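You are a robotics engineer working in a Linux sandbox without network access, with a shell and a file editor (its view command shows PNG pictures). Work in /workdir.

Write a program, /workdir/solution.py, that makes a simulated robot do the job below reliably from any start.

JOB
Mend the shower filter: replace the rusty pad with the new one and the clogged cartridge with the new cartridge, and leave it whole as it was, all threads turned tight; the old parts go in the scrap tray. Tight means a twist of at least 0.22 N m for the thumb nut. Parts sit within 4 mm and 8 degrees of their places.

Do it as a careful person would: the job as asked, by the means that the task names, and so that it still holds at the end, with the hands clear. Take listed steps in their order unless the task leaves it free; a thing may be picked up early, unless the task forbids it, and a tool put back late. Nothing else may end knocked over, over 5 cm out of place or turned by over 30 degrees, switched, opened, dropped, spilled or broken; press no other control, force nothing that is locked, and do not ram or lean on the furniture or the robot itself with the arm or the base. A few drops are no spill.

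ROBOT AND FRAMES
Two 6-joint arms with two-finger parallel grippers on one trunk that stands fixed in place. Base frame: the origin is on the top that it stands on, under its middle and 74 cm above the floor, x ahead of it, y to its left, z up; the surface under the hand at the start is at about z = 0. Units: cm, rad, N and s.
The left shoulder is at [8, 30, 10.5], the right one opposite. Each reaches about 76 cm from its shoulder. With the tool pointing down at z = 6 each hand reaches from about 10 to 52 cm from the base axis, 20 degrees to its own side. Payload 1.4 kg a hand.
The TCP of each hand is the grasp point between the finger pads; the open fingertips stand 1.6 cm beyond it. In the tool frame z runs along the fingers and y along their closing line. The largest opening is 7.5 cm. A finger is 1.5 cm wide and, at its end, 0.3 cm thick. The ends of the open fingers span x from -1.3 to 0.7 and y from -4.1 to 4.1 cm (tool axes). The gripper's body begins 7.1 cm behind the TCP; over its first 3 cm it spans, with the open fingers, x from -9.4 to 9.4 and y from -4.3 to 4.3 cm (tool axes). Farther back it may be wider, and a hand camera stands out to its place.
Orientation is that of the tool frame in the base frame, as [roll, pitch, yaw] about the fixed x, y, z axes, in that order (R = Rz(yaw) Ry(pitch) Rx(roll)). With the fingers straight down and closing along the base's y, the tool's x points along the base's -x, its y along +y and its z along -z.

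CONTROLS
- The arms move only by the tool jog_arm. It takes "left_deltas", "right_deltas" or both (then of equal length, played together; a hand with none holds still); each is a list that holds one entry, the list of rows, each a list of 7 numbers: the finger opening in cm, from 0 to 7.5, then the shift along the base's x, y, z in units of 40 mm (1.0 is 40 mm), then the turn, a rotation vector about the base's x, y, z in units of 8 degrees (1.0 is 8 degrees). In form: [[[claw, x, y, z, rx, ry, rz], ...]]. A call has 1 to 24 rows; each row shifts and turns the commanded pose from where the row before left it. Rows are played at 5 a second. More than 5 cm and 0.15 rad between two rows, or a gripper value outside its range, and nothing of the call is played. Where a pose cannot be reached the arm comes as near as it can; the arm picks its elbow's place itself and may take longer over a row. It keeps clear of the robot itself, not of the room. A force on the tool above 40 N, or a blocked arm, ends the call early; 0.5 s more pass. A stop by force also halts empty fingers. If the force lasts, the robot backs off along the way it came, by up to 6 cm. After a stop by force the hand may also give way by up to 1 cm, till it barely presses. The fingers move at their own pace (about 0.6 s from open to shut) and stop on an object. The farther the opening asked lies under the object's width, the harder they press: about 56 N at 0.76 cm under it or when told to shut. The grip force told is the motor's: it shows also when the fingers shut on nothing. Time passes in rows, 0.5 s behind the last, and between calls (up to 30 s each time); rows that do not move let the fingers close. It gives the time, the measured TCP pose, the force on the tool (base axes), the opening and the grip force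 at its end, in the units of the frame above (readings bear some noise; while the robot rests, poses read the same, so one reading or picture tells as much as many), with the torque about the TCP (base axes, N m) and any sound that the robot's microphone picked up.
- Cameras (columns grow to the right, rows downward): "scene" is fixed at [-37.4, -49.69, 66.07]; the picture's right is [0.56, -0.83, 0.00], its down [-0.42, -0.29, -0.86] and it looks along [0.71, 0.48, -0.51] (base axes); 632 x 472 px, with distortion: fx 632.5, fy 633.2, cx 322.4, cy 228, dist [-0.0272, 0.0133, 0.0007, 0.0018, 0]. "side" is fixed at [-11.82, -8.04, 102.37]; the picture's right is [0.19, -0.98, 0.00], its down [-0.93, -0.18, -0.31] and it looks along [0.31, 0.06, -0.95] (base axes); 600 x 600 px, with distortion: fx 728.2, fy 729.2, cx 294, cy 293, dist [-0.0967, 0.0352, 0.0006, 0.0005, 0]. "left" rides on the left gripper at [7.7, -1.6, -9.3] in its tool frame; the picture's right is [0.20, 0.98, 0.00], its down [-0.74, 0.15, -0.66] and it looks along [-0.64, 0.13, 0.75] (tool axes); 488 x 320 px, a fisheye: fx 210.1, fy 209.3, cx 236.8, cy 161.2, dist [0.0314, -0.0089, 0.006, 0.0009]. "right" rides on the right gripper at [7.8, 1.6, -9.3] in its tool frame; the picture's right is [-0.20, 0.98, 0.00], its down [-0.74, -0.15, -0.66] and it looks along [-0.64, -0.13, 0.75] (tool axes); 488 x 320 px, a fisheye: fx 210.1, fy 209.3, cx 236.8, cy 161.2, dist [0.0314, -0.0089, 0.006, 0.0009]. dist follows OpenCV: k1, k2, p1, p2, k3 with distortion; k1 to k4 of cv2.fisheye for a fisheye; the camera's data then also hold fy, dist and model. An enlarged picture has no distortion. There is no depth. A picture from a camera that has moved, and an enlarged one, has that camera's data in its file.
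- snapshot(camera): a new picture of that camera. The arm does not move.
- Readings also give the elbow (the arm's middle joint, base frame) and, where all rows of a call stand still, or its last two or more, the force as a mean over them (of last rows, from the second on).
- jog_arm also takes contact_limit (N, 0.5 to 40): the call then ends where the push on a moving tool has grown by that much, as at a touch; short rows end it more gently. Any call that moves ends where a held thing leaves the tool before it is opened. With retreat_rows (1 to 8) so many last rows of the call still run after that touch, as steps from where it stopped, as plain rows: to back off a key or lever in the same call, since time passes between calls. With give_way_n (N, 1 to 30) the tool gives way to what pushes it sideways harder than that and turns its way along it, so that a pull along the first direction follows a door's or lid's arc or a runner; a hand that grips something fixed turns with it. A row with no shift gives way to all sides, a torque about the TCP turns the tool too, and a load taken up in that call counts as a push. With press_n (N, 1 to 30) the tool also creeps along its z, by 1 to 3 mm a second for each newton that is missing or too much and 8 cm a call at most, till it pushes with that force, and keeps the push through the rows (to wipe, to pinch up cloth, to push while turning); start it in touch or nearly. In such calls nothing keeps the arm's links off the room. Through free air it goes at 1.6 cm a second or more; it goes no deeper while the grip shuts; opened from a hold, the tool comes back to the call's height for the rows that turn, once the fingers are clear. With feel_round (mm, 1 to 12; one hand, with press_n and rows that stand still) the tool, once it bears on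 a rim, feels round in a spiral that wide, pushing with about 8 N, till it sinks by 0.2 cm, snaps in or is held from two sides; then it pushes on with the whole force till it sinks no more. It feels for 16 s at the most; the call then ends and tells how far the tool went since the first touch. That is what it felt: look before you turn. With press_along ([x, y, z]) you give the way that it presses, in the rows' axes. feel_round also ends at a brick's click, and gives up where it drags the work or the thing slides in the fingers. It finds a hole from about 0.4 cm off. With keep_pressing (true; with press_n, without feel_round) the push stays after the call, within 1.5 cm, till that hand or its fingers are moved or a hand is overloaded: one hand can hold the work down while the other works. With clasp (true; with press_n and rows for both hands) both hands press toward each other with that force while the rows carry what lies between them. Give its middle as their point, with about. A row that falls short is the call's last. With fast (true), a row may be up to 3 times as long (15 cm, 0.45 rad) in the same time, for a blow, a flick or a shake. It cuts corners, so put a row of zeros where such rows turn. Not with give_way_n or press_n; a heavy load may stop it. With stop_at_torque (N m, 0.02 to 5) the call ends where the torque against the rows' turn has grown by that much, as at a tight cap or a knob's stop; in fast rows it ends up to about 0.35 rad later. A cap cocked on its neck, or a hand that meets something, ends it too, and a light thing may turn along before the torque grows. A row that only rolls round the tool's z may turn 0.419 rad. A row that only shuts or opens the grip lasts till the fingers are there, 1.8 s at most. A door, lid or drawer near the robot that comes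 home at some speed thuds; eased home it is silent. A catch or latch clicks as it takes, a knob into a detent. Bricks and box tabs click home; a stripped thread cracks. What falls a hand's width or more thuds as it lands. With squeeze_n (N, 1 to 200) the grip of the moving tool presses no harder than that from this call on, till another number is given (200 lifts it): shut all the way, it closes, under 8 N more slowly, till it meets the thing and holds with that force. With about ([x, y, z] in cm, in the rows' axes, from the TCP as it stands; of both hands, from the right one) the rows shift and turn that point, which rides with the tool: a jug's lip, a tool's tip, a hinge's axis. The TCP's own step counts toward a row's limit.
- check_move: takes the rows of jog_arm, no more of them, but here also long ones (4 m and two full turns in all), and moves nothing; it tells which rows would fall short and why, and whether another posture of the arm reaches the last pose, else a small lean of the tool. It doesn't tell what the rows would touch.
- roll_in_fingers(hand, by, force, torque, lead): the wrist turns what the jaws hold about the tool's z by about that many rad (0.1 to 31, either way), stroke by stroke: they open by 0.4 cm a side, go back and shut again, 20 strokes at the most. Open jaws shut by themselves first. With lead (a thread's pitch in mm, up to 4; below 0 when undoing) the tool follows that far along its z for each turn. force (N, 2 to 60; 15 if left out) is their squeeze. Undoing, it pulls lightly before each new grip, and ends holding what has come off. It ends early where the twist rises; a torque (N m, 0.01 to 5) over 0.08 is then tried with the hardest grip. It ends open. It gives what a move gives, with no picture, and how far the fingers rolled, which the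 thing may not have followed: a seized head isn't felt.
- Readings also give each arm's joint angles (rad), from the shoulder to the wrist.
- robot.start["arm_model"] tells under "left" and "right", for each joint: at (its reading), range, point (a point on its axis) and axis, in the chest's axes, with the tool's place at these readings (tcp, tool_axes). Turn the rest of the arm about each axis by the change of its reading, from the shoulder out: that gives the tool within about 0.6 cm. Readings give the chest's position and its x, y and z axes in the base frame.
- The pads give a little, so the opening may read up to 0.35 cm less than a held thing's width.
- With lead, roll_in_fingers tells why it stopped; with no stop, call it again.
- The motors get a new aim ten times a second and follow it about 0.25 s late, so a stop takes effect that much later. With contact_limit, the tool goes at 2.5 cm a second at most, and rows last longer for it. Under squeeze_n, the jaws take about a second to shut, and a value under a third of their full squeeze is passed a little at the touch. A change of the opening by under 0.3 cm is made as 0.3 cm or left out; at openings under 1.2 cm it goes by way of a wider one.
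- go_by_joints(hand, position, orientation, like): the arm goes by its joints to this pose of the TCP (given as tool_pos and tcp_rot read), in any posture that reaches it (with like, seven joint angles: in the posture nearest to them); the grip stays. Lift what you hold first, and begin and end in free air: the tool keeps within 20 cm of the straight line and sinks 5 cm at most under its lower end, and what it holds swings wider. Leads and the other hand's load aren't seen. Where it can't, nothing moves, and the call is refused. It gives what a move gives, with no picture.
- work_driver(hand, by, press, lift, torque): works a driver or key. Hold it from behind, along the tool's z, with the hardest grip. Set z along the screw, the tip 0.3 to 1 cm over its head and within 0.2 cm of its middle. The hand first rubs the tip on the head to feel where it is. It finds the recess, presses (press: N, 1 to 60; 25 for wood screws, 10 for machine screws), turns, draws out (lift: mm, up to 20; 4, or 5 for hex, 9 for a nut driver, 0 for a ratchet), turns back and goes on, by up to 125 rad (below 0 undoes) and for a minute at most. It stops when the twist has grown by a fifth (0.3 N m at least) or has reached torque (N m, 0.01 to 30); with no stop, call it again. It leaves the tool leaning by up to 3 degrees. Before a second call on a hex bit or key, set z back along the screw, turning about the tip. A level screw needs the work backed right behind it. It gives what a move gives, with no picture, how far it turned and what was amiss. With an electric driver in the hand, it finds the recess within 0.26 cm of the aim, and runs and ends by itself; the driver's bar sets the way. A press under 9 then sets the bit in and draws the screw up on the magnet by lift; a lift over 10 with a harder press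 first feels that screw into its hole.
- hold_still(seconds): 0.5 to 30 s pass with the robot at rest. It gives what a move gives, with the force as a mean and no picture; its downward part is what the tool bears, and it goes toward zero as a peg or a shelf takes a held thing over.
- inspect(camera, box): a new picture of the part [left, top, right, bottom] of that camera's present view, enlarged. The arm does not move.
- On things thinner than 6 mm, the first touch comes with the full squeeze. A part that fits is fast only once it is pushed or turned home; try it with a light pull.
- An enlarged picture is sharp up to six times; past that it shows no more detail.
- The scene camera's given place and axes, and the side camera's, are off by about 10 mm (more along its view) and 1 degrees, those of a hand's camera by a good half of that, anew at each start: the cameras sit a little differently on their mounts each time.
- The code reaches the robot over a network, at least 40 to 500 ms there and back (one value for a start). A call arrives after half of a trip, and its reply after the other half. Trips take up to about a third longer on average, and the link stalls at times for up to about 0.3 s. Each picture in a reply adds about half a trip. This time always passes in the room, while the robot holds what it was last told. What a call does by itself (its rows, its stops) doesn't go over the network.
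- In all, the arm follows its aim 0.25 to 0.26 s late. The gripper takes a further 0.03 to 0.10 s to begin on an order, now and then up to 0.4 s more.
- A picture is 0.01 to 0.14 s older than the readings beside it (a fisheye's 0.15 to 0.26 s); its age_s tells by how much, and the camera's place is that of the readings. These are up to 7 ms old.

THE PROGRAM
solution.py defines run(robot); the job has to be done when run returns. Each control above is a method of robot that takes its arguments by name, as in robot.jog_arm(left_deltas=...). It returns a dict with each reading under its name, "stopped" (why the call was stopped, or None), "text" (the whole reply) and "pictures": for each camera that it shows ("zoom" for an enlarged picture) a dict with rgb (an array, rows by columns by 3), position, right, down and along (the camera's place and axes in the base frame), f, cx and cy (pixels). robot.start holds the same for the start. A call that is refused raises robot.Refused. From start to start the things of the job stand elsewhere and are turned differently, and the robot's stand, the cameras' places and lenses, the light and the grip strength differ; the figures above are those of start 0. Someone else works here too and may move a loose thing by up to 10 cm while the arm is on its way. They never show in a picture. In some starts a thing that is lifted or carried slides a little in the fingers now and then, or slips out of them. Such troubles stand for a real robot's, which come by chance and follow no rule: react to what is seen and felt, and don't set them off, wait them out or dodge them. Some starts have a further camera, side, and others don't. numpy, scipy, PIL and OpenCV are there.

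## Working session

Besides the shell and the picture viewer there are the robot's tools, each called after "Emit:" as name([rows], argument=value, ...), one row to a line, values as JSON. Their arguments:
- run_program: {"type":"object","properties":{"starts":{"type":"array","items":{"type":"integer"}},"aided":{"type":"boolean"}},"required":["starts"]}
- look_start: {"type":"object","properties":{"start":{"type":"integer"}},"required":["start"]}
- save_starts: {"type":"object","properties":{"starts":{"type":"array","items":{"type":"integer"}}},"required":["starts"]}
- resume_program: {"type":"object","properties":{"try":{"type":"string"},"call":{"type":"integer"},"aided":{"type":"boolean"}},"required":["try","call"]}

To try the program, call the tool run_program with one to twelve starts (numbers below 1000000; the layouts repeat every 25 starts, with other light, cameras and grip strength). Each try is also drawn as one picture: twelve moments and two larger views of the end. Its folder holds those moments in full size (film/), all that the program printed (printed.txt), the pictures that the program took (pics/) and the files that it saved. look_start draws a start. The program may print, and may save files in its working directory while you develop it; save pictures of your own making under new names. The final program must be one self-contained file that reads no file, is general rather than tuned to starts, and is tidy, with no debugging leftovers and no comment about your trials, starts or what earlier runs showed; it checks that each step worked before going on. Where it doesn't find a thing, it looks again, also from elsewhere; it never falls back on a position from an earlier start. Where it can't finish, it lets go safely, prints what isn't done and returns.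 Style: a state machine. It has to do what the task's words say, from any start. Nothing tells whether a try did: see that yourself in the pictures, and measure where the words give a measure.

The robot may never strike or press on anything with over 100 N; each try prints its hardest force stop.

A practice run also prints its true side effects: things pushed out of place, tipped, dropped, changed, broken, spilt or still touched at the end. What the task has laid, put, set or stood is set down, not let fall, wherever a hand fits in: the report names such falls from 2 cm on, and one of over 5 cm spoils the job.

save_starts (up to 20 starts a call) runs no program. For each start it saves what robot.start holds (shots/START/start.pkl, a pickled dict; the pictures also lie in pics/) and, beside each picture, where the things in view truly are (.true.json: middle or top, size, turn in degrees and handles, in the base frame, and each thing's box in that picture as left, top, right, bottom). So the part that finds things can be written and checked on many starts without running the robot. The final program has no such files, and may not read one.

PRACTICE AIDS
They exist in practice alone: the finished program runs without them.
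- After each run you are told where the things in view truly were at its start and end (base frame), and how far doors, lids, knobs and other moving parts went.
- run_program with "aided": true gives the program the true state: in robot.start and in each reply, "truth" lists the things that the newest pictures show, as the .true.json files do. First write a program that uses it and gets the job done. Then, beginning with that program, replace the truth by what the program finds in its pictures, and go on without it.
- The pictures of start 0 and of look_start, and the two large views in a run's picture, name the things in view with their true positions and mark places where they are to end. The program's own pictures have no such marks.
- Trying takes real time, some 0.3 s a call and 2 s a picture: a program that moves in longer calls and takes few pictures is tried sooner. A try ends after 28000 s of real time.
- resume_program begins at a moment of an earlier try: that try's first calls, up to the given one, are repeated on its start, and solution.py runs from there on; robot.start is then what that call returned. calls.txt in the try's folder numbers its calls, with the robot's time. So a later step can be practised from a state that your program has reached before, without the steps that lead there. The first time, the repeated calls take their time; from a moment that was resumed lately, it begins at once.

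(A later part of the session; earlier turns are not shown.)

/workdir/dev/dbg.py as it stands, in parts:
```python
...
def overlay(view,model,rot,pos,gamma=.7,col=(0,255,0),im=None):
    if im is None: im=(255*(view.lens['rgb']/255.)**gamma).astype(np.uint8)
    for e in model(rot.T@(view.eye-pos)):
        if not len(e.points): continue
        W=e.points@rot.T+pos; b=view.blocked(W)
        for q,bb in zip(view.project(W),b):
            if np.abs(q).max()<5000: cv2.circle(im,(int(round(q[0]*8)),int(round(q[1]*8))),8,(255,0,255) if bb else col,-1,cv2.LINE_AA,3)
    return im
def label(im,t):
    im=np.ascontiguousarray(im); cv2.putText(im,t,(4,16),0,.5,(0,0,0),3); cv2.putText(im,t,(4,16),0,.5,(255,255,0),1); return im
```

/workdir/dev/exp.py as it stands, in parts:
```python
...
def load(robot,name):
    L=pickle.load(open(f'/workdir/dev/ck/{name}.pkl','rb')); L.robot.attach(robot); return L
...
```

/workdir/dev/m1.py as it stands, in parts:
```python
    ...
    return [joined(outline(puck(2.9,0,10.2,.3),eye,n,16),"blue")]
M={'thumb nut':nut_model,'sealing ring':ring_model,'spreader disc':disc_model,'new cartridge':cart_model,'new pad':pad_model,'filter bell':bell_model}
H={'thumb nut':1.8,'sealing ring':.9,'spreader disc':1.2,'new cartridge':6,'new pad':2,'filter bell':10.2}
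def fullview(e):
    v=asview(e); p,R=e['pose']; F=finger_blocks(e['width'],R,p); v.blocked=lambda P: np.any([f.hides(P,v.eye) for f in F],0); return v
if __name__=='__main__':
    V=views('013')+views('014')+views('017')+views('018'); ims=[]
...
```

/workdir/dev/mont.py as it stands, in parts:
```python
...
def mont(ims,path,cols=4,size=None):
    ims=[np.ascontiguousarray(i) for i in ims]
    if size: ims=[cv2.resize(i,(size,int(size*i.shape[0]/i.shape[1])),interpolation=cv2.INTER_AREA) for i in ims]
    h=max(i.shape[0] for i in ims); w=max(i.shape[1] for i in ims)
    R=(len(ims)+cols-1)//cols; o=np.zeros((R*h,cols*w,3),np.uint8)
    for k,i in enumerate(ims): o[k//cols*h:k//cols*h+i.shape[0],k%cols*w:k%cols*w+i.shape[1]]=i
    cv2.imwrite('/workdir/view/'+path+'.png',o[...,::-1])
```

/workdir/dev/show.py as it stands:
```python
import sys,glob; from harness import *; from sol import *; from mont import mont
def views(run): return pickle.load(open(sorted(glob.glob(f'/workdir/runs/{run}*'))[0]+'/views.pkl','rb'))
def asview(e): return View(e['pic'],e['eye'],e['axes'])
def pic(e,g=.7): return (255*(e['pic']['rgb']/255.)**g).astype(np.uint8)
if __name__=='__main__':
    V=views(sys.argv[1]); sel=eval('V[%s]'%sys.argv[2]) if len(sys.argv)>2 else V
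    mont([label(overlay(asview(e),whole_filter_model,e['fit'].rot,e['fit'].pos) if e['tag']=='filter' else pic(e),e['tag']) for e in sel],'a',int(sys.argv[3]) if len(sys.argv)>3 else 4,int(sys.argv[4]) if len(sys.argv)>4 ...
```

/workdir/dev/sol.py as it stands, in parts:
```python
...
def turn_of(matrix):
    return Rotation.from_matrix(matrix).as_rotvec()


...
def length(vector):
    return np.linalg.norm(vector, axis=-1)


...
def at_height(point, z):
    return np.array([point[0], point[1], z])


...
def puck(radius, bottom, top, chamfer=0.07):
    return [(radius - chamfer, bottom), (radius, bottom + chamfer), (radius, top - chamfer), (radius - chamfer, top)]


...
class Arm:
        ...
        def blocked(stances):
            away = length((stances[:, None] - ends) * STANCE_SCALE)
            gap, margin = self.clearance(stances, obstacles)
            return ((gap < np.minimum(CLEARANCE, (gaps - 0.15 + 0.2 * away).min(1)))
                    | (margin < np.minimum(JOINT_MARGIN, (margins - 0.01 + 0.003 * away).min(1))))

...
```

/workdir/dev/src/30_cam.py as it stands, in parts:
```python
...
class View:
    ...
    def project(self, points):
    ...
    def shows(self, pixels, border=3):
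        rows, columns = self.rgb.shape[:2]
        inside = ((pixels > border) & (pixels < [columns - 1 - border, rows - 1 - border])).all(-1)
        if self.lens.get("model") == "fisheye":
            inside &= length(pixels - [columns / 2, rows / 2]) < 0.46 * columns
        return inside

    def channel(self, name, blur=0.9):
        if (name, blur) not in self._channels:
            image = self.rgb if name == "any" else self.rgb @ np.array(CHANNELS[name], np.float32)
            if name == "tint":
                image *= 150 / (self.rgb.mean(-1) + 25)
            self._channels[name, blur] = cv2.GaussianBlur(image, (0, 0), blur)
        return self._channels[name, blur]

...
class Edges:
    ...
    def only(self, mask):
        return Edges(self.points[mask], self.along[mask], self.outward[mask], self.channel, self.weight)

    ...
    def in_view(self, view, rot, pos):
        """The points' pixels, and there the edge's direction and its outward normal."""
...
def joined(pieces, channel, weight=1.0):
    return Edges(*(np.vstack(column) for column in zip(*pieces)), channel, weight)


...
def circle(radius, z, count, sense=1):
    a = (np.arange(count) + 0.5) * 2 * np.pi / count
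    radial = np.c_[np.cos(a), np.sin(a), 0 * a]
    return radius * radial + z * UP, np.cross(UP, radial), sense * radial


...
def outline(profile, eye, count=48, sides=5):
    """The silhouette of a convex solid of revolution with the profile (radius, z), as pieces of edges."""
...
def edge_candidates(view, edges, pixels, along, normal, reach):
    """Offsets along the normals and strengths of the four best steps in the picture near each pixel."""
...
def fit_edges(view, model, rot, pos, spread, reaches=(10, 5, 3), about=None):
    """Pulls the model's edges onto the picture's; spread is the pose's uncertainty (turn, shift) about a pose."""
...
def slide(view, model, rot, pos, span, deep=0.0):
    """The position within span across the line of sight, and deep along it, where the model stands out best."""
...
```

View /workdir/view/a.png

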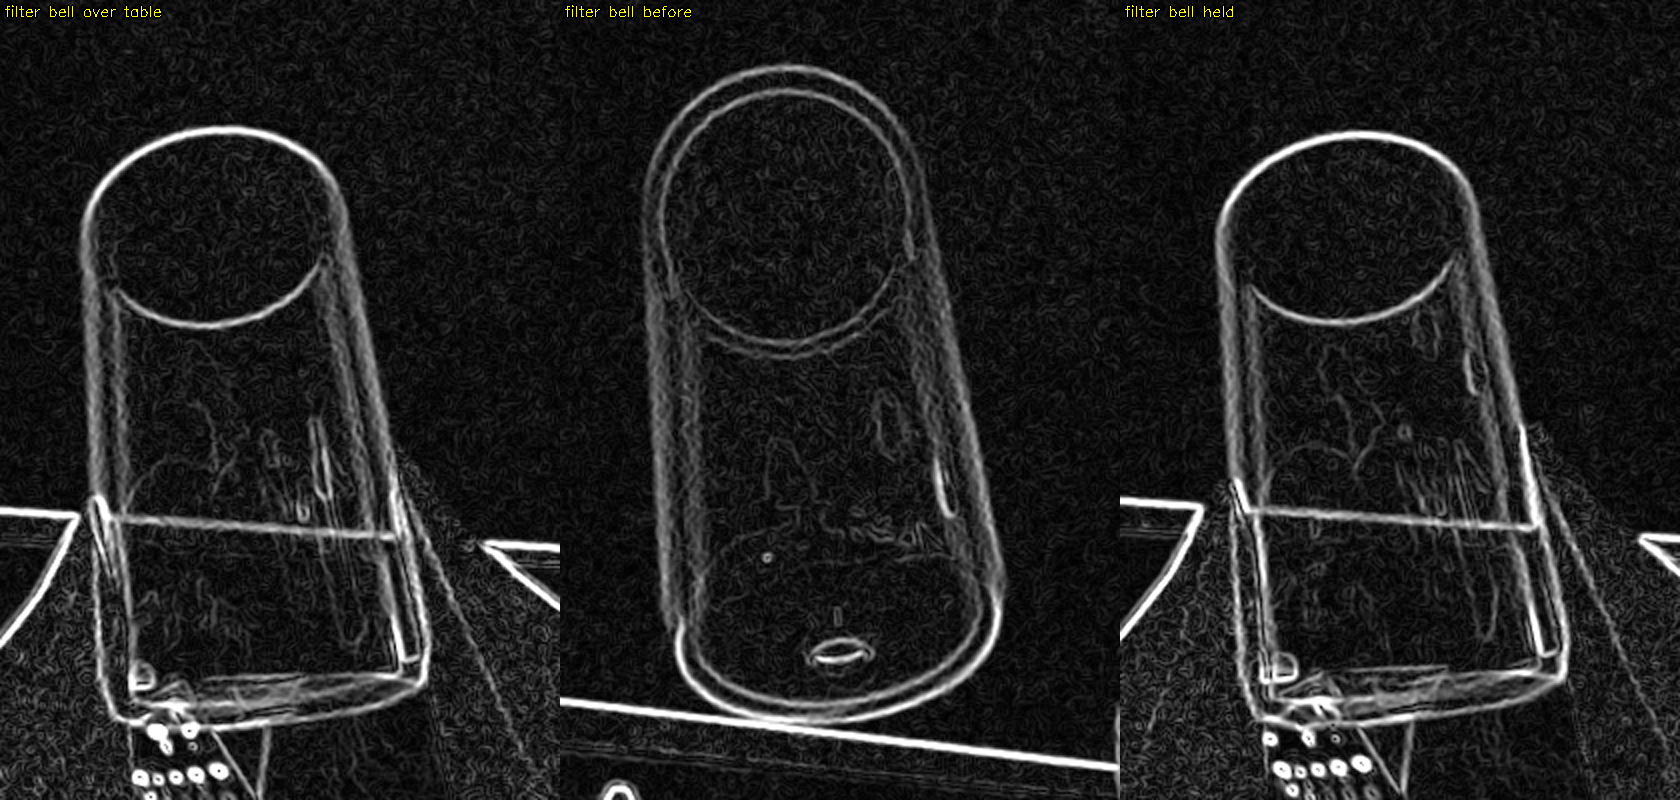

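```bash
cd /workdir/dev; cat > m3.py <<'E'
from m1 import *
def far_rim(radius,z,eye,count,sense):
    p,a,o=circle(radius,z,count,sense); k=(p@at_height(eye,0))<-0.2*radius*length(eye[:2])
    return p[k],a[k],o[k]
def bell(r,rf,top,ch):
    return lambda eye,n=48:[joined(outline([(r-.03,0),(r,.03),(r,top-ch),(r-ch,top)],eye,n,0),"tint"),joined([far_rim(rf,0,eye,n,-1)],"tint"),joined(outline(puck(2.8,0,10),eye,n,10)[2:],"tint",.1)]
def resid(v,m,f):
    out=[]
    for e in m(f.rot.T@(v.eye-f.pos)):
        W=e.points@f.rot.T+f.pos; e=e.only(v.shows(v.project(W),4)&~v.blocked(W)); px,al,no=e.in_view(v,f.rot,f.pos); o,s=edge_candidates(v,e,px,al,no,4); out.append(o[:,0])
    return out
if __name__=='__main__':
  V=views('013')+views('018'); ims=[]
  for r,rf,top,ch in ((2.9,2.9,10.2,.1),(2.9,2.5,10.2,.1),(2.85,2.85,10.2,.1),(2.85,2.85,10.2,.25)):
    print(r,rf,top,ch)
    for e in V:
      if e.get('name')=='filter bell' and (e['tag'].split()[-1] in ('table','beside','held','on') or e['base'][2]<1) and 'open' not in e['tag']:
        v=fullview(e); m=bell(r,rf,top,ch); held=e['tag'].split()[-1] in ('table','beside','held','on'); T=np.array(e['truth']['centre'])
        f=fit_edges(v,m,np.eye(3),slide(v,m,np.eye(3),e['base'],1.),[.1,.1,.001,1,1,1],(20,10,5,3),about=(np.eye(3),e['base']))
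        c=f.pos+f.rot@UP*5.1; p,R=e['pose']
        print('   %-24s %.2f'%(e['tag'],f.score),'c-true',c-T,'tool',R.T@(c-p),'tilt',np.degrees(turn_of(f.rot))[:2],'res',[round(float(np.median(np.abs(x))),2) for x in resid(v,m,f)],np.array(f.shares))
        if (r,rf)==(2.9,2.9): ims.append(label(overlay(v,m,f.rot,f.pos),e['tag']))
  mont(ims,'a',4,440)
E
python3 m3.py
```

```text
2.9 2.9 10.2 0.1
   filter bell held         0.57 c-true [ 0.34  0.15 -0.65] tool [0.7  0.01 2.69] tilt [-0.38  0.03] res [0.72, 0.53, 1.97] [0.6  0.67 0.4 ]
   filter bell over table   0.46 c-true [-1.27 -0.77 -0.28] tool [0.56 0.01 2.4 ] tilt [2.15 1.43] res [0.61, 1.07, 2.69] [0.57 0.52 0.15]
   filter bell left         0.62 c-true [-1.17 -0.97 -0.63] tool [ 4.07 -0.03  8.99] tilt [2.76 2.18] res [0.24, 1.0, 1.5] [1.   0.24 0.15]
   filter bell before       0.60 c-true [-1.27 -1.04 -0.55] tool [ 3.23 -0.44  8.99] tilt [2.45 2.21] res [0.26, 1.63, 3.3] [0.96 0.33 0.1 ]
   filter bell held         0.51 c-true [-1.18 -0.71 -0.25] tool [0.11 0.07 2.28] tilt [1.74 3.26] res [0.42, 1.03, 1.86] [0.6  0.52 0.24]
   filter bell beside       0.64 c-true [ 0.28  0.11 -0.37] tool [0.12 0.03 2.29] tilt [-2.78  0.23] res [0.47, 0.93, 2.02] [0.74 0.62 0.38]
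   filter bell on           0.52 c-true [-0.3  -0.29 -0.66] tool [0.94 0.18 2.25] tilt [ 3.17 -5.36] res [1.43, 0.53, 1.61] [0.41 0.76 0.47]
2.9 2.5 10.2 0.1
   filter bell held         0.50 c-true [ 0.06 -0.11 -0.47] tool [0.92 0.09 2.35] tilt [ 2.57 -2.95] res [2.29, 0.42, 1.58] [0.43 0.86 0.24]
   filter bell over table   0.72 c-true [-1.33 -0.44 -0.16] tool [0.77 0.14 2.14] tilt [-2.09  0.31] res [0.69, 0.32, 1.79] [0.76 0.9  0.38]
   filter bell left         0.67 c-true [-1.41 -0.49 -0.29] tool [4.36 0.03 8.42] tilt [-2.27 -0.34] res [0.35, 0.28, 1.12] [0.77 0.76 0.35]
   filter bell before       0.66 c-true [-1.48 -0.6  -0.26] tool [ 3.52 -0.37  8.5 ] tilt [-2.5  -0.08] res [0.47, 0.14, 1.4] [0.8  0.67 0.35]
   filter bell held         0.70 c-true [-1.33 -0.44 -0.12] tool [0.31 0.09 2.01] tilt [-1.64  1.06] res [0.53, 0.22, 1.49] [0.73 0.95 0.27]
   filter bell beside       0.61 c-true [ 0.16 -0.04 -0.48] tool [0.34 0.04 2.29] tilt [ 1.43 -3.23] res [0.9, 0.37, 2.36] [0.56 0.86 0.44]
   filter bell on           0.48 c-true [-0.13 -0.1  -0.64] tool [0.71 0.15 2.36] tilt [ 4.56 -6.37] res [1.16, 0.91, 1.79] [0.49 0.62 0.29]
2.85 2.85 10.2 0.1
   filter bell held         0.56 c-true [ 0.22  0.   -0.66] tool [0.86 0.03 2.6 ] tilt [ 0.79 -1.04] res [0.79, 0.48, 2.03] [0.58 0.76 0.3 ]
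   filter bell over table   0.47 c-true [-1.34 -0.67 -0.24] tool [0.65 0.01 2.29] tilt [1.69 0.93] res [0.58, 0.83, 1.91] [0.57 0.62 0.1 ]
   filter bell left         0.58 c-true [-1.25 -0.81 -0.49] tool [ 4.15 -0.02  8.78] tilt [1.98 1.72] res [0.28, 1.24, 3.19] [0.91 0.24 0.2 ]
   filter bell before       0.59 c-true [-1.34 -0.89 -0.42] tool [ 3.32 -0.42  8.8 ] tilt [1.68 1.85] res [0.19, 1.34, 3.01] [0.93 0.33 0.1 ]
   filter bell held         0.51 c-true [-1.33 -0.65 -0.21] tool [ 0.21 -0.02  2.18] tilt [1.71 1.54] res [0.53, 0.7, 2.42] [0.61 0.62 0.15]
   filter bell beside       0.60 c-true [ 0.24  0.02 -0.37] tool [0.21 0.01 2.25] tilt [-1.81 -0.12] res [0.45, 0.85, 2.42] [0.7  0.67 0.24]
   filter bell on           0.58 c-true [ 0.17  0.07 -0.62] tool [ 0.43 -0.    2.5 ] tilt [ 1.26 -2.07] res [0.95, 0.39, 1.61] [0.59 0.76 0.33]
2.85 2.85 10.2 0.25
   filter bell held         0.57 c-true [ 0.17  0.02 -0.62] tool [0.85 0.07 2.56] tilt [ 0.32 -1.28] res [0.87, 0.54, 1.67] [0.58 0.76 0.31]
   filter bell over table   0.55 c-true [-1.33 -0.53 -0.05] tool [0.64 0.09 2.08] tilt [1.74 2.06] res [0.59, 1.06, 0.95] [0.54 0.48 0.65]
   filter bell left         0.60 c-true [-1.26 -0.8  -0.38] tool [ 4.11 -0.01  8.67] tilt [2.45 2.05] res [0.24, 1.16, 3.06] [0.91 0.29 0.25]
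   filter bell before       0.63 c-true [-1.35 -0.87 -0.32] tool [ 3.29 -0.41  8.69] tilt [2.13 2.12] res [0.2, 1.38, 2.49] [0.96 0.33 0.2 ]
   filter bell held         0.49 c-true [-1.31 -0.61 -0.17] tool [0.2  0.02 2.13] tilt [1.75 2.07] res [0.25, 0.8, 1.57] [0.59 0.62 0.11]
   filter bell beside       0.61 c-true [ 0.2   0.04 -0.36] tool [0.21 0.05 2.23] tilt [-2.18 -0.37] res [0.56, 0.87, 2.02] [0.76 0.62 0.19]
   filter bell on           0.60 c-true [ 0.01 -0.05 -0.59] tool [0.57 0.06 2.38] tilt [ 1.7  -2.96] res [0.84, 0.42, 0.89] [0.5  0.81 0.62]
```

```bash
cd /workdir/dev; cat > m5.py <<'E'
from m3 import *
from scipy.optimize import minimize
V=[e for e in views('013')+views('018') if e.get('name')=='filter bell' and (e['tag'].split()[-1] in ('table','beside','held','on') or e['base'][2]<1) and 'open' not in e['tag']]
for e in V: e['v']=fullview(e); e['held']=e['tag'].split()[-1] in ('table','beside','held','on'); e['p0']=slide(e['v'],bell(2.85,2.7,10.2,.1),np.eye(3),e['base'],1.)
def model(x):
    r,rf,top,ch=x
    return lambda eye,n=48:[joined(outline([(r-.03,0),(r,.03),(r,top-ch),(r-ch,top)],eye,n,0),"tint"),joined([far_rim(rf,0,eye,n,-1)],"tint")]
def cost(x,show=False):
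    m=model(x); c=0
    for e in V:
        v=e['v']; T=np.array(e['truth']['centre']); p,R=e['pose']
        f=fit_edges(v,m,np.eye(3),e['p0'],[.03,.03,.001,1,1,1],(14,7,4),about=(np.eye(3),e['base'])); ce=f.pos+f.rot@UP*5.1
        res=np.concatenate(resid(v,m,f)); t=np.degrees(turn_of(f.rot))[:2]
        c+=4*np.minimum(np.abs(res),1.5).mean()+np.log1p(((ce-T)[2]/.15)**2)+np.log1p((t@t)/1.5)+(np.log1p(((R.T@(ce-p))[1]/.07)**2) if e['held'] else 0)
        if show: print('   %-24s %.2f'%(e['tag'],f.score),'c-true',ce-T,'nom-true',e['base']+5.1*UP-T,'tool',R.T@(ce-p),'tilt',t,np.array(f.shares))
    return c
for x0 in ([2.8,2.7,10.1,.2],[2.75,2.6,10.2,.1]):
    o=minimize(cost,x0,method='Nelder-Mead',options=dict(maxfev=90,initial_simplex=np.vstack([x0,x0+.1*np.eye(4)]))); print(o.x,o.fun); cost(o.x,True)
E
time python3 m5.py
```

```text
[ 2.97  2.46 10.01  0.43] 29.30545696838471
   filter bell held         0.72 c-true [ 0.22  0.08 -0.43] nom-true [ 0.12 -0.1  -0.09] tool [0.69 0.06 2.43] tilt [ 1.19 -1.64] [0.68 0.81]
   filter bell over table   0.74 c-true [-1.45 -0.48  0.09] nom-true [-1.39 -0.52 -0.04] tool [0.67 0.02 1.9 ] tilt [ 0.03 -0.  ] [0.64 0.95]
   filter bell left         0.74 c-true [-1.36 -0.59 -0.02] nom-true [-1.5 -0.3  0. ] tool [4.12 0.01 8.25] tilt [-0.14  0.68] [0.73 0.76]
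   filter bell before       0.74 c-true [-1.46 -0.68  0.02] nom-true [-1.4 -0.3  0. ] tool [ 3.3  -0.41  8.29] tilt [-0.3   0.71] [0.73 0.76]
   filter bell held         0.82 c-true [-1.44 -0.45  0.13] nom-true [-1.63 -0.36 -0.06] tool [ 0.23 -0.01  1.77] tilt [0.19 0.71] [0.73 1.  ]
   filter bell beside       0.71 c-true [ 0.2  -0.06 -0.24] nom-true [ 0.14 -0.38 -0.16] tool [ 0.22 -0.01  2.09] tilt [ 0.37 -1.41] [0.61 0.9 ]
   filter bell on           0.52 c-true [ 0.19  0.11 -0.16] nom-true [ 0.09 -0.24 -0.08] tool [0.16 0.   2.13] tilt [ 0.18 -1.19] [0.34 0.9 ]
[3.04 2.39 9.62 0.42] 21.969156625342737
   filter bell held         0.65 c-true [ 0.19  0.01 -0.02] nom-true [ 0.12 -0.1  -0.09] tool [0.55 0.05 2.03] tilt [-0.59 -0.04] [0.52 0.9 ]
   filter bell over table   0.77 c-true [-1.38 -0.57  0.04] nom-true [-1.39 -0.52 -0.04] tool [0.6  0.03 2.  ] tilt [-0.2   0.16] [0.7 0.9]
   filter bell left         0.71 c-true [-1.35 -0.67 -0.13] nom-true [-1.5 -0.3  0. ] tool [ 4.12 -0.02  8.38] tilt [-0.76  0.06] [0.68 0.76]
   filter bell before       0.65 c-true [-1.43 -0.75 -0.08] nom-true [-1.4 -0.3  0. ] tool [ 3.29 -0.42  8.42] tilt [-0.98  0.38] [0.61 0.71]
   filter bell held         0.80 c-true [-1.37 -0.57  0.04] nom-true [-1.63 -0.36 -0.06] tool [ 0.16 -0.01  1.91] tilt [-0.16  0.71] [0.75 0.9 ]
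   filter bell beside       0.78 c-true [ 0.18 -0.1  -0.05] nom-true [ 0.14 -0.38 -0.16] tool [ 0.16 -0.02  1.9 ] tilt [-0.19 -0.87] [0.73 0.9 ]
   filter bell on           0.65 c-true [0.17 0.04 0.04] nom-true [ 0.09 -0.24 -0.08] tool [ 0.12 -0.02  1.92] tilt [-0.17 -0.51] [0.52 0.9 ]
real	0m7.684s
user	0m7.813s
sys	0m0.056s
```

```bash
cd /workdir/dev; cat > m6.py <<'E'
from m3 import *
from scipy.optimize import minimize
exec(open('m5.py').read().split('def model')[0].split('minimize\n')[1])
def model(x):
    r,rf,top,rt=x
    def m(eye,n=48):
        low=outline(puck(r,0,10),eye,n,0); high=outline(puck(rt,0,top,.1),eye,n,0)
        return [joined(low,"tint").only(joined(low,'').points[:,2]<5),joined([far_rim(rf,0,eye,n,-1)],"tint"),joined(high,"tint").only(joined(high,'').points[:,2]>5)]
    return m
exec('def cost'+open('m5.py').read().split('def cost')[1].split('for x0')[0])
for x0 in ([2.9,2.45,10.2,2.85],[2.9,2.45,9.8,2.5],[3,2.4,10.2,2.7]):
    o=minimize(cost,x0,method='Nelder-Mead',options=dict(maxfev=150,initial_simplex=np.vstack([x0,x0+.07*np.eye(4)]))); print(o.x,o.fun); cost(o.x,True)
m=model([2.9,2.45,10.2,2.85]); ims=[]
for e in V[1:5]:
    v=e['v']; f=fit_edges(v,m,np.eye(3),e['p0'],[.01,.01,.001,1,1,.05],(14,7,4),about=(np.eye(3),e['base']))
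    c=v.channel('tint',.7); g=np.hypot(cv2.Sobel(c,cv2.CV_32F,1,0),cv2.Sobel(c,cv2.CV_32F,0,1)); im=np.dstack([np.clip(g*6,0,255).astype(np.uint8)]*3)
    ims.append(cv2.resize(overlay(v,m,f.rot,f.pos,im=im,col=(255,0,0))[50:450,130:370],None,fx=2,fy=2))
mont(ims,'a',4)
E
time python3 m6.py
```

```text
[2.96 2.49 9.62 3.15] 21.308359256736676
   filter bell held         0.72 c-true [ 0.12 -0.1  -0.1 ] nom-true [ 0.12 -0.1  -0.09] tool [0.7  0.04 2.04] tilt [ 0.05 -0.42] [0.47 0.9  0.78]
   filter bell over table   0.86 c-true [-1.41 -0.5  -0.05] nom-true [-1.39 -0.52 -0.04] tool [0.71 0.04 2.04] tilt [-0.66 -0.07] [0.89 0.95 0.72]
   filter bell left         0.63 c-true [-1.43 -0.56  0.07] nom-true [-1.5 -0.3  0. ] tool [ 4.13 -0.03  8.14] tilt [0.4  0.33] [0.76 0.62 0.56]
   filter bell before       0.58 c-true [-1.55 -0.64  0.14] nom-true [-1.4 -0.3  0. ] tool [ 3.32 -0.46  8.14] tilt [0.41 0.29] [0.67 0.57 0.52]
   filter bell held         0.91 c-true [-1.41 -0.49 -0.03] nom-true [-1.63 -0.36 -0.06] tool [0.27 0.   1.93] tilt [-0.55  0.49] [0.95 1.   0.78]
   filter bell beside       0.86 c-true [ 0.11 -0.16 -0.13] nom-true [ 0.14 -0.38 -0.16] tool [0.28 0.01 1.93] tilt [ 0.07 -1.26] [0.79 0.95 0.83]
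   filter bell on           0.62 c-true [ 0.1  -0.04 -0.03] nom-true [ 0.09 -0.24 -0.08] tool [ 0.25 -0.01  1.92] tilt [ 0.18 -0.94] [0.26 0.9  0.67]
[2.95 2.51 9.73 2.46] 22.949624025154055
   filter bell held         0.70 c-true [ 0.11 -0.09 -0.07] nom-true [ 0.12 -0.1  -0.09] tool [0.69 0.06 2.02] tilt [-0.44 -0.29] [0.47 0.9  0.7 ]
   filter bell over table   0.88 c-true [-1.41 -0.49 -0.02] nom-true [-1.39 -0.52 -0.04] tool [0.7  0.05 2.01] tilt [-0.31  0.21] [0.89 0.95 0.81]
   filter bell left         0.83 c-true [-1.37 -0.57 -0.02] nom-true [-1.5 -0.3  0. ] tool [4.15 0.02 8.23] tilt [0.01 0.83] [0.82 0.67 0.96]
   filter bell before       0.60 c-true [-1.61 -0.56  0.47] nom-true [-1.4 -0.3  0. ] tool [ 3.24 -0.46  7.81] tilt [1.95 0.51] [0.56 0.43 0.77]
   filter bell held         0.84 c-true [-1.4  -0.49 -0.02] nom-true [-1.63 -0.36 -0.06] tool [0.26 0.01 1.93] tilt [-0.26  0.72] [0.95 0.95 0.67]
   filter bell beside       0.84 c-true [ 0.12 -0.16 -0.12] nom-true [ 0.14 -0.38 -0.16] tool [ 0.27 -0.    1.92] tilt [-0.14 -0.92] [0.79 0.95 0.78]
   filter bell on           0.70 c-true [ 0.11 -0.01 -0.03] nom-true [ 0.09 -0.24 -0.08] tool [0.22 0.   1.94] tilt [-0.3  -0.72] [0.26 0.9  0.85]
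[ 2.92  2.51 10.2   2.61] 24.671142939219376
   filter bell held         0.73 c-true [ 0.09 -0.13 -0.15] nom-true [ 0.12 -0.1  -0.09] tool [0.77 0.05 2.06] tilt [ 0.47 -0.84] [0.42 0.9  0.81]
   filter bell over table   0.94 c-true [-1.44 -0.48 -0.1 ] nom-true [-1.39 -0.52 -0.04] tool [0.76 0.03 2.07] tilt [-1.03 -0.5 ] [1.   0.95 0.89]
   filter bell left         0.73 c-true [-1.37 -0.5  -0.11] nom-true [-1.5 -0.3  0. ] tool [4.24 0.05 8.28] tilt [-1.04  0.64] [1.   0.67 0.62]
   filter bell before       0.69 c-true [-1.48 -0.6  -0.07] nom-true [-1.4 -0.3  0. ] tool [ 3.41 -0.37  8.33] tilt [-1.1  0.6] [1.   0.71 0.46]
   filter bell held         0.87 c-true [-1.42 -0.46 -0.08] nom-true [-1.63 -0.36 -0.06] tool [0.32 0.   1.96] tilt [-0.98  0.24] [1.   0.9  0.74]
   filter bell beside       0.90 c-true [ 0.09 -0.17 -0.19] nom-true [ 0.14 -0.38 -0.16] tool [0.32 0.02 1.97] tilt [ 0.34 -1.69] [0.95 0.95 0.81]
   filter bell on           0.70 c-true [ 0.04 -0.06 -0.11] nom-true [ 0.09 -0.24 -0.08] tool [0.33 0.03 1.97] tilt [ 0.76 -1.79] [0.32 0.9  0.81]
real	0m26.038s
user	0m26.142s
sys	0m0.096s
```

View /workdir/view/a.png

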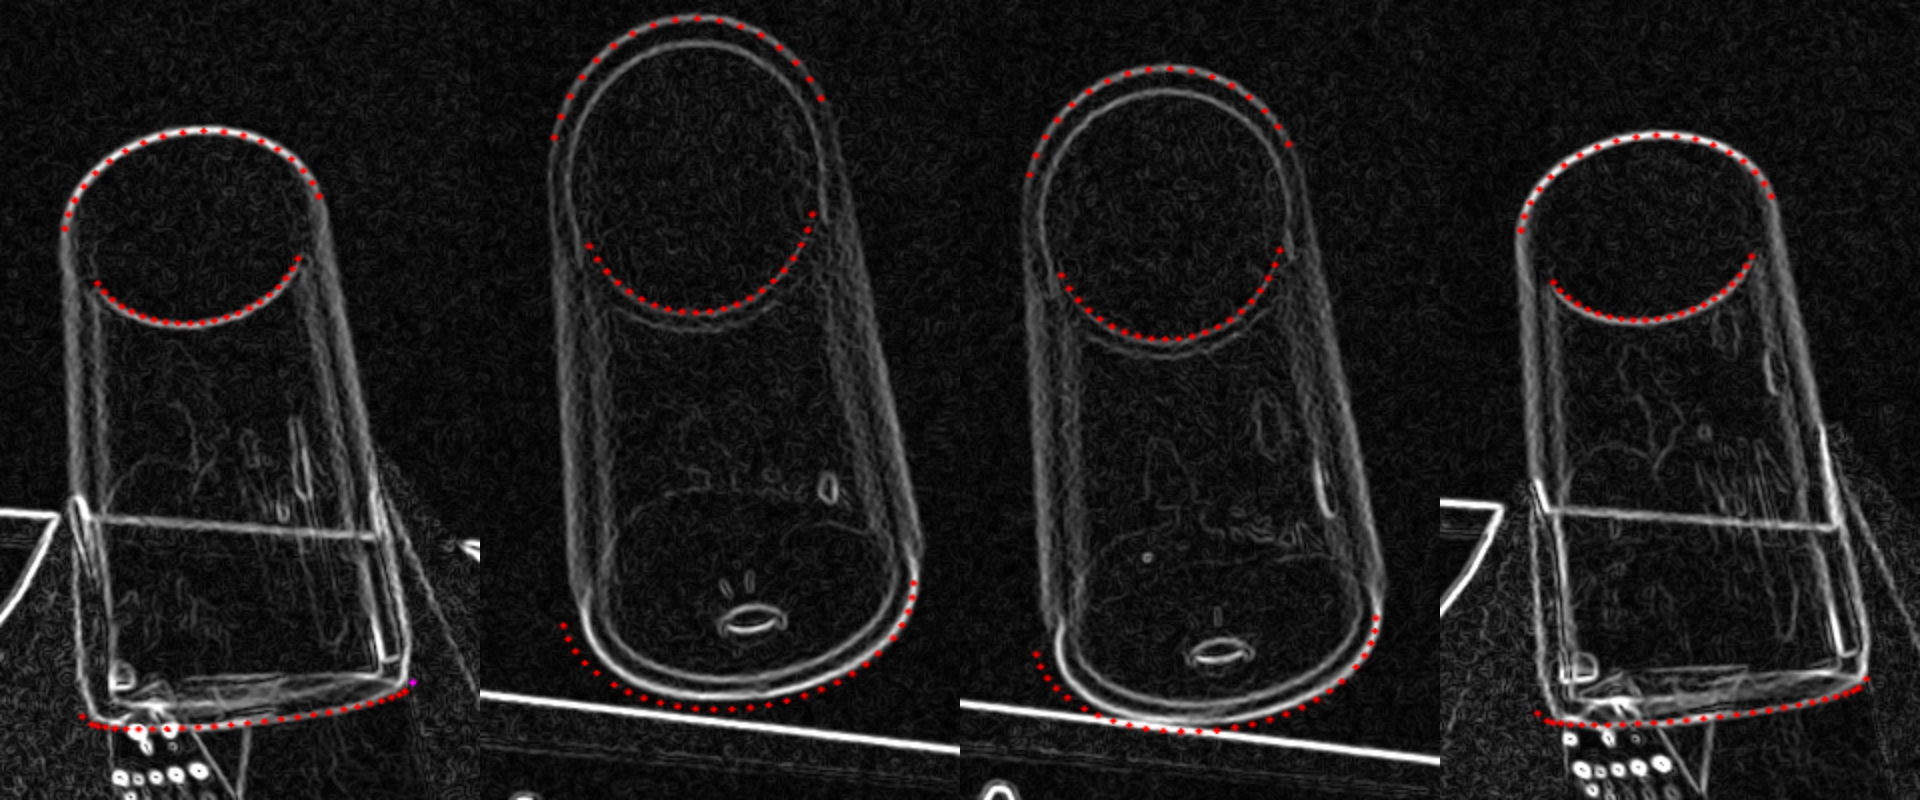

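```bash
cd /workdir/dev; cat t10.py; ls ../runs/007_start0 ../runs/007_start16 ../runs/008_start0; python3 - <<'E'
from show import *
import pickle
for r in ('007_start0','007_start16','007_start9','008_start0'):
    try:
        V=views(r); print(r,[(i,e['tag'],e['pic']['rgb'].shape) for i,e in enumerate(V)])
    except Exception as x: print(r,x)
E
tail -30 ../runs/011_start0/printed.txt; tail -40 ../runs/012_start0/printed.txt
```

```text
from sol import *; from truth import *; from dbg import *; from mont import mont
np.set_printoptions(precision=2,suppress=True,linewidth=200); ims=[]
for st in (0,16,9):
    s=start(st)
    for side in ('right','left'):
        L=pickle.load(open(f'/workdir/runs/007_start{st}/{side}.pkl','rb')); pc=s['pictures'][side]
        p0=np.array(s[side+'_tool_pos']); R0=Rotation.from_euler('xyz',s[side+'_tcp_rot']).as_matrix(); v=View(pc)
        e=L[0]; v2=View(e['pic']); print(st,side,R0.T@(v.eye-p0),e['R'].T@(v2.eye-e['p']),e['w'])
        v=View(L[0]['pic'],R0.T@(v.eye-p0),v.axes@R0); m=finger_model(7.5); p=slide(v,m,np.eye(3),np.zeros(3),1.6,.8); f=fit_edges(v,m,np.eye(3),p,[.01]*3+[.7]*3)
        print('   ',f.pos,np.degrees(turn_of(f.rot)),np.sqrt(np.diag(np.linalg.inv(f.information))))
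        ims.append(overlay(v,m,f.rot,f.pos))
mont(ims,'a',3,420)
../runs/007_start0:
calls.txt
film
film.png
left.pkl
pics
printed.txt
right.pkl
solution.py

../runs/007_start16:
calls.txt
film
film.png
left.pkl
pics
printed.txt
right.pkl
solution.py

../runs/008_start0:
calls.pkl
calls.txt
film
film.png
pics
printed.txt
solution.py
views.pkl
007_start0 [Errno 2] No such file or directory: '/workdir/runs/007_start0/views.pkl'
007_start16 [Errno 2] No such file or directory: '/workdir/runs/007_start16/views.pkl'
007_start9 [Errno 2] No such file or directory: '/workdir/runs/007_start9/views.pkl'
008_start0 [(0, 'filter', (488, 488, 3)), (1, 'filter', (488, 488, 3)), (2, 'filter', (488, 488, 3)), (3, 'filter', (488, 488, 3)), (4, 'filter', (488, 488, 3)), (5, 'filter', (488, 488, 3)), (6, 'filter', (488, 488, 3)), (7, 'filter', (488, 488, 3)), (8, 'nut', (488, 488, 3)), (9, 'nut', (488, 488, 3))]
 back t 58.7 p [23.7  -5.5  17.59] st [ 41.39 -23.69  -0.51] F [0.8 0.9 1.8] T [-0.11  0.14 -0.02] w 3.43 g 16.5 
open t 64.2 p [22.98 -5.2  17.47] st [-40.45 -24.89  -0.2 ] F [-0.7 -0.2 -0.7] T [0. 0. 0.] w 5.02 g 0.1 
shut t 66.1 p [23.06 -5.18 17.49] st [-40.44 -25.08   0.46] F [-0.25 -1.25 -0.44] T [ 0.05  0.05 -0.02] w 3.51 g 17.3 
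 turn t 69.9 p [23.65 -5.46 17.51] st [ 40.52 -24.9    0.81] F [-1.03 -0.79  0.21] T [ 0.03 -0.06 -0.02] w 3.51 g 16.8 
thumb nut [23.5, -5.0, 16.0] yaw 68.0 tilt 0
 pull t 71.3 p [23.65 -5.48 17.54] st [ 40.62 -24.61   0.61] F [-1.06  0.46 -4.18] T [-0.01 -0.17 -0.07] w 3.51 g 16.7 
   rise [ 0.   -0.01  0.03]
 back t 72.1 p [23.67 -5.48 17.51] st [ 40.78 -24.59   0.64] F [-0.5  0.   0.8] T [ 0.   -0.06 -0.07] w 3.51 g 16.7 
open t 77.7 p [22.96 -5.13 17.52] st [-41.32 -24.87  -0.11] F [-0.5 -0.5 -0.9] T [ 0.01 -0.01  0.02] w 5.02 g 0.1 
shut t 79.7 p [23.02 -5.17 17.53] st [-41.06 -25.11   0.23] F [-0.08 -0.5  -0.17] T [0.13 0.01 0.02] w 3.48 g 16.4 
 turn t 83.5 p [23.66 -5.49 17.53] st [ 40.22 -24.94   0.71] F [-0.8  -1.51 -0.33] T [-0.01 -0.04 -0.03] w 3.48 g 16.4 
thumb nut [23.5, -5.0, 16.1] yaw 146.0 tilt 0
 pull t 85.0 p [23.68 -5.5  17.56] st [ 40.25 -24.39   0.27] F [-1.34 -0.36 -3.27] T [-0.02 -0.22 -0.01] w 3.48 g 16.1 
   rise [ 0.02 -0.01  0.03]
 back t 85.8 p [23.65 -5.48 17.56] st [ 40.27 -24.5    0.27] F [-0.3 -0.3  1.5] T [ 0.01 -0.16  0.01] w 3.48 g 15.9 
open t 91.3 p [22.97 -5.12 17.42] st [-40.85 -24.97  -0.03] F [ 0.2 -1.6 -0.9] T [-0.01  0.    0.04] w 4.99 g 0.0 
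shut t 93.2 p [23.02 -5.14 17.43] st [-40.92 -25.23   0.52] F [ 0.22 -1.1   0.01] T [0.2  0.05 0.03] w 3.46 g 16.4 
 turn t 97.0 p [23.64 -5.48 17.46] st [ 40.38 -25.3    0.91] F [-0.12 -0.05  0.24] T [-0.06  0.17 -0.04] w 3.46 g 16.6 
thumb nut [23.5, -5.0, 16.1] yaw -135.0 tilt 0
 pull t 99.1 p [23.64 -5.46 17.48] st [ 40.41 -24.63   0.31] F [-0.98 -0.45 -2.2 ] T [ 0.06  0.12 -0.04] w 3.46 g 16.6 
   rise [0.   0.02 0.02]
 back t 99.9 p [23.64 -5.47 17.48] st [ 40.43 -24.63   0.31] F [ 1.3 -0.1  1.3] T [-0.04  0.22 -0.02] w 3.46 g 16.4 
open t 105.4 p [22.93 -5.19 17.55] st [-40.83 -25.2   -0.08] F [-0.1  0.2 -0.3] T [0.02 0.02 0.05] w 4.97 g 0.1 
shut t 107.2 p [22.96 -5.19 17.52] st [-40.89 -25.21  -0.01] F [-0.27 -0.53 -0.14] T [-0.06  0.    0.04] w 3.51 g 16.2 
 turn t 111.1 p [23.7  -5.55 17.56] st [ 40.61 -24.57   0.53] F [-0.62  0.03 -0.22] T [-0.03  0.04 -0.06] w 3.51 g 16.0 
thumb nut [23.5, -5.0, 16.1] yaw -55.0 tilt 0
 pull t 112.5 p [23.7  -5.55 17.59] st [ 40.42 -24.11   0.05] F [-1.63 -0.48 -1.53] T [ 0.05 -0.14 -0.01] w 3.51 g 16.5 
   rise [ 0.   -0.    0.03]
 back t 113.4 p [23.71 -5.55 17.58] st [ 40.53 -24.18   0.15] F [-0.7  0.7  0.8] T [ 0.   -0.1  -0.02] w 3.51 g 17.4 
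checkpoint nut1 call 83
0 88 thumb nut [23.5, -5.0, 16.2] yaw 54.0 tilt 0 rise 0.07 [-1.32 -0.03 -4.75] [ 0.   -0.07 -0.03] 3.51
1 95 thumb nut [23.5, -5.0, 16.2] yaw 161.0 tilt 0 rise 0.05 [-1.91 -0.37 -4.25] [ 0.08 -0.2  -0.02] 3.48
2 103 thumb nut [23.5, -5.0, 16.2] yaw -89.0 tilt 0 rise 0.06 [-0.58 -0.32 -1.65] [ 0.    0.   -0.05] 3.43
3 110 thumb nut [23.5, -5.0, 16.3] yaw 20.0 tilt 0 rise 0.03 [-1.42 -0.07 -3.63] [ 0.02 -0.19 -0.02] 3.51
4 117 thumb nut [23.5, -5.0, 16.3] yaw 126.0 tilt 0 rise 0.04 [-0.96  0.33 -2.41] [-0.02 -0.23 -0.01] 3.43
5 125 thumb nut [23.5, -5.0, 16.4] yaw -124.0 tilt 0 rise 0.07 [-1.69 -0.35 -4.7 ] [ 0.14 -0.2  -0.08] 3.48
6 133 thumb nut [23.5, -5.0, 16.4] yaw -17.0 tilt 0 rise 0.05 [-0.67 -0.53 -3.2 ] [ 0.05 -0.11 -0.03] 3.51
7 139 thumb nut [23.5, -5.0, 16.4] yaw 93.0 tilt 0 rise 0.06 [-0.26  0.84 -5.04] [-0.09 -0.01 -0.02] 3.43
8 146 thumb nut [23.5, -5.0, 16.5] yaw -158.0 tilt 0 rise 0.08 [-0.89 -0.07 -3.1 ] [ 0.01 -0.06 -0.08] 3.51
9 153 thumb nut [23.5, -5.0, 16.5] yaw -52.0 tilt 0 rise 0.04 [-1.3  -0.77 -4.96] [ 0.02 -0.13 -0.04] 3.46
10 160 thumb nut [23.5, -5.0, 16.5] yaw 58.0 tilt 0 rise 0.11 [-0.41  0.01 -3.83] [ 0.02 -0.01 -0.03] 3.46
11 168 thumb nut [23.5, -5.0, 16.6] yaw 165.0 tilt 0 rise 0.03 [-0.73 -0.01 -2.58] [-0.03  0.11 -0.03] 3.51
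12 175 thumb nut [23.5, -5.0, 16.6] yaw -86.0 tilt 0 rise 0.06 [-1.48 -0.4  -2.95] [ 0.09 -0.12 -0.03] 3.43
13 182 thumb nut [23.5, -5.0, 16.7] yaw 23.0 tilt 0 rise 0.06 [-0.36 -0.59 -1.27] [-0.02  0.04 -0.06] 3.51
14 189 thumb nut [23.5, -5.0, 16.7] yaw 130.0 tilt 0 rise 0.05 [-1.63 -0.56 -4.64] [ 0.08 -0.21  0.02] 3.46
15 196 thumb nut [23.5, -5.0, 16.7] yaw -120.0 tilt 0 rise 0.09 [-1.3  -0.02 -1.93] [ 0.07 -0.2  -0.08] 3.46
16 203 thumb nut [23.4, -4.8, 17.4] yaw -11.0 tilt 1 rise 0.65 [-0.61 -0.39 -0.68] [ 0.03 -0.02 -0.06] 3.51
checkpoint nut2 call 205
```

```bash
cd /workdir; cat runs/019_start0/printed.txt | cut -c1-220 | tail -50; cat runs/020_start0/printed.txt | cut -c1-220; python3 - <<'E'
import pickle
L=pickle.load(open('/workdir/runs/019_start0/calls.pkl','rb'))
for x in L[5:8]: print(x[1],x[3]['text'])
print(L[6][3].keys())
E
```

```text
0.3 miss [ 0.08  0.25 -0.06] F [0.15 0.81 4.22] thumb nut [23.5, -5.0, 16.7] yaw -60.0 tilt 0
0.2 miss [ 0.06  0.13 -0.02] F [0.21 0.18 3.48] thumb nut [23.5, -5.0, 16.7] yaw -58.0 tilt 0
-0.2 miss [ 0.07 -0.01  0.4 ] F [ 0.09 -0.39  5.23] thumb nut [23.9, -4.9, 17.2] yaw -58.0 tilt 3
0.12 miss [-0.01  0.06  0.01] F [0.31 0.43 3.08] thumb nut [23.5, -5.0, 16.7] yaw -58.0 tilt 0
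0 miss [ 0.   -0.04  0.03] F [0.89 0.27 2.83] thumb nut [23.5, -5.0, 16.7] yaw -57.0 tilt 0
0 531 thumb nut [23.5, -5.0, 16.7] yaw -110.0 tilt 0 z 18.14 [-0.74 -0.47  2.5 ] [-0.24  0.01  0.04] 3.46
1 537 thumb nut [23.5, -5.0, 16.7] yaw 141.0 tilt 0 z 18.19 [ 0.48 -0.88 -0.04] [0.01 0.03 0.07] 3.46
2 542 thumb nut [23.5, -5.0, 16.7] yaw 34.0 tilt 0 z 18.16 [-0.04 -0.14 -0.65] [-0.2  -0.01  0.07] 3.51
3 549 thumb nut [23.5, -5.0, 16.6] yaw -75.0 tilt 0 z 18.11 [ 0.79 -1.24  0.04] [-0.06  0.03  0.07] 3.43
4 555 thumb nut [23.5, -5.0, 16.6] yaw 177.0 tilt 0 z 17.99 [ 0.2   0.22 -0.22] [-0.09 -0.04  0.07] 3.51
5 562 thumb nut [23.5, -5.0, 16.5] yaw 69.0 tilt 0 z 18.08 [ 0.77 -0.7  -0.08] [0.07 0.03 0.03] 3.46
6 568 thumb nut [23.5, -5.0, 16.5] yaw -40.0 tilt 0 z 18.02 [ 0.77 -0.45 -0.1 ] [-0.17  0.09  0.08] 3.46
7 573 thumb nut [23.5, -5.0, 16.5] yaw -148.0 tilt 0 z 18.01 [-0.31 -0.66 -0.28] [-0.11 -0.01  0.  ] 3.51
8 578 thumb nut [23.5, -5.0, 16.4] yaw 104.0 tilt 0 z 18.07 [ 0.03 -0.14  0.04] [-0.13 -0.05  0.01] 3.43
9 583 thumb nut [23.5, -5.0, 16.4] yaw -4.0 tilt 0 z 17.88 [-0.36 -0.87 -1.21] [-0.18 -0.03  0.07] 3.51
10 588 thumb nut [23.5, -5.0, 16.4] yaw -112.0 tilt 0 z 17.98 [-0.04 -0.92  0.52] [-0.18 -0.01 -0.02] 3.48
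11 594 thumb nut [23.5, -5.0, 16.3] yaw 139.0 tilt 0 z 17.84 [ 0.09 -1.51  0.14] [ 0.16 -0.04  0.08] 3.43
12 601 thumb nut [23.5, -5.0, 16.3] yaw 31.0 tilt 0 z 17.69 [1.31 0.15 0.03] [-0.1   0.06  0.03] 3.51
13 607 thumb nut [23.5, -5.0, 16.2] yaw -76.0 tilt 0 z 17.75 [-0.17 -0.22  0.17] [-0.18 -0.06 -0.02] 3.43
14 612 thumb nut [23.5, -5.0, 16.2] yaw 176.0 tilt 0 z 17.79 [0.   0.52 0.72] [-0.25  0.04  0.04] 3.51
15 617 thumb nut [23.5, -5.0, 16.2] yaw 68.0 tilt 0 z 17.66 [-0.06  0.1   0.07] [-0.19 -0.06  0.06] 3.48
16 623 thumb nut [23.5, -5.0, 16.1] yaw -41.0 tilt 0 z 17.73 [ 0.17 -0.93  0.19] [ 0.16 -0.01  0.04] 3.43
checkpoint near call 625
0 638 thumb nut [23.5, -5.0, 16.1] yaw -127.0 tilt 0 sealing ring [23.5, -4.9, 14.7] yaw -88.0 tilt 0 3.51 None
      10:-0.02 20:0.02 30:0.05 40:0.01 50:0.04 60:0.06 71:0.05 81:0.00 91:0.03
1 652 thumb nut [23.5, -5.0, 16.1] yaw 145.0 tilt 0 sealing ring [23.5, -4.9, 14.7] yaw -88.0 tilt 0 3.46 None
      9:0.08 20:-0.02 30:0.01 40:0.08 50:0.09 60:0.03 70:0.08 81:-0.01 91:0.05
2 667 thumb nut [23.5, -5.0, 16.0] yaw 55.0 tilt 0 sealing ring [23.5, -4.9, 14.7] yaw -88.0 tilt 0 3.46 None
      10:0.05 20:0.06 30:0.09 41:0.03 51:0.07 60:0.01 71:0.00 81:0.00 91:0.02
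3 681 thumb nut [23.5, -5.0, 16.0] yaw -35.0 tilt 0 sealing ring [23.5, -4.9, 14.7] yaw -88.0 tilt 0 3.46 None
      10:0.06 20:0.02 30:0.08 40:0.03 50:0.09 60:0.05 70:0.01 81:0.03 91:0.06
4 696 thumb nut [23.5, -5.0, 16.0] yaw -55.0 tilt 0 sealing ring [23.5, -4.9, 14.7] yaw -88.0 tilt 0 0.0 None
      9:0.12 18:0.29 27:0.37 39:0.26 48:0.27 59:0.25 70:0.12 82:-0.02 93:0.02
5 710 thumb nut [23.5, -5.0, 16.0] yaw -87.0 tilt 0 sealing ring [23.5, -4.9, 14.7] yaw -89.0 tilt 0 0.0 None
      7:0.56 16:0.73 25:0.93 35:0.86 45:0.71 53:1.20 67:0.54 78:0.50 92:-0.03
jog_arm t: 726.6
left_tool_pos: [25.06, 37.06, 23.98]
left_tcp_rot: [-3.14, 0.405, -2.794]
left_force: [0.9, 0.4, 0.7]
left_mean force: [0.55, 0.14, 0.79]
left_torque: [0.01, -0.01, 0.04]
left_width: 7.49
left_gripper_force: 0.0
left_joint angles: [-0.356, -0.349, 0.0, 1.641, 1.443, 1.566, -0.009]
left_elbow: [-0.6, 27.6, 35.32]
right_tool_pos: [22.99, -3.69, 19.63]
right_tcp_rot: [-3.117, 0.541, -2.168]
right_force: [-0.1, 1.1, 0.9]
right_mean force: [0.27, 0.9, 0.77]
right_torque: [0.01, 0.02, 0.01]
right_width: 3.51
right_gripper_force: 16.5
right_joint angles: [1.018, -0.145, 0.0, 1.721, 1.025, 1.618, 0.037]
right_elbow: [5.12, -31.5, 36.59]
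right joints allow a turn about the tool's z of: [2.094, -2.094]
chest position: [0.01, -0.0, 10.49]
chest axes: [[1.0, 0.0, 0.0], [0.0, 1.0, 0.0], [0.0, 0.0, 1.0]]
jog_arm t: 728.0
left_tool_pos: [25.06, 37.06, 23.98]
left_tcp_rot: [-3.14, 0.405, -2.794]
left_force: [0.7, -0.5, 0.5]
left_mean force: [0.34, -0.1, 0.81]
left_torque: [0.02, 0.0, -0.01]
left_width: 7.49
left_gripper_force: 0.2
left_joint angles: [-0.356, -0.349, 0.0, 1.641, 1.443, 1.566, -0.009]
left_elbow: [-0.6, 27.6, 35.32]
right_tool_pos: [22.96, -3.59, 19.31]
right_tcp_rot: [-3.119, 0.55, -2.166]
right_force: [1.2, 1.1, 4.5]
right_mean force: [0.15, 0.81, 4.22]
right_torque: [0.01, 0.21, 0.0]
right_width: 3.51
right_gripper_force: 16.0
right_joint angles: [1.019, -0.152, 0.0, 1.744, 1.002, 1.616, 0.037]
right_elbow: [4.9, -31.72, 36.6]
right joints allow a turn about the tool's z of: [2.094, -2.094]
chest position: [0.01, -0.0, 10.49]
chest axes: [[1.0, 0.0, 0.0], [0.0, 1.0, 0.0], [0.0, 0.0, 1.0]]
inspect 4.92 times; it has an f, cx and cy of its own
dict_keys(['stopped', 'text', 't', 'left_tool_pos', 'left_tcp_rot', 'left_force', 'left_mean force', 'left_torque', 'left_width', 'left_gripper_force', 'left_joint angles', 'left_elbow', 'right_tool_pos', 'right_tcp_rot', 'right_force', 'right_mean force', 'right_torque', 'right_width', 'right_gripper_force', 'right_joint angles', 'right_elbow', "right joints allow a turn about the tool's z of", 'chest position', 'chest axes', 'truth'])
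```

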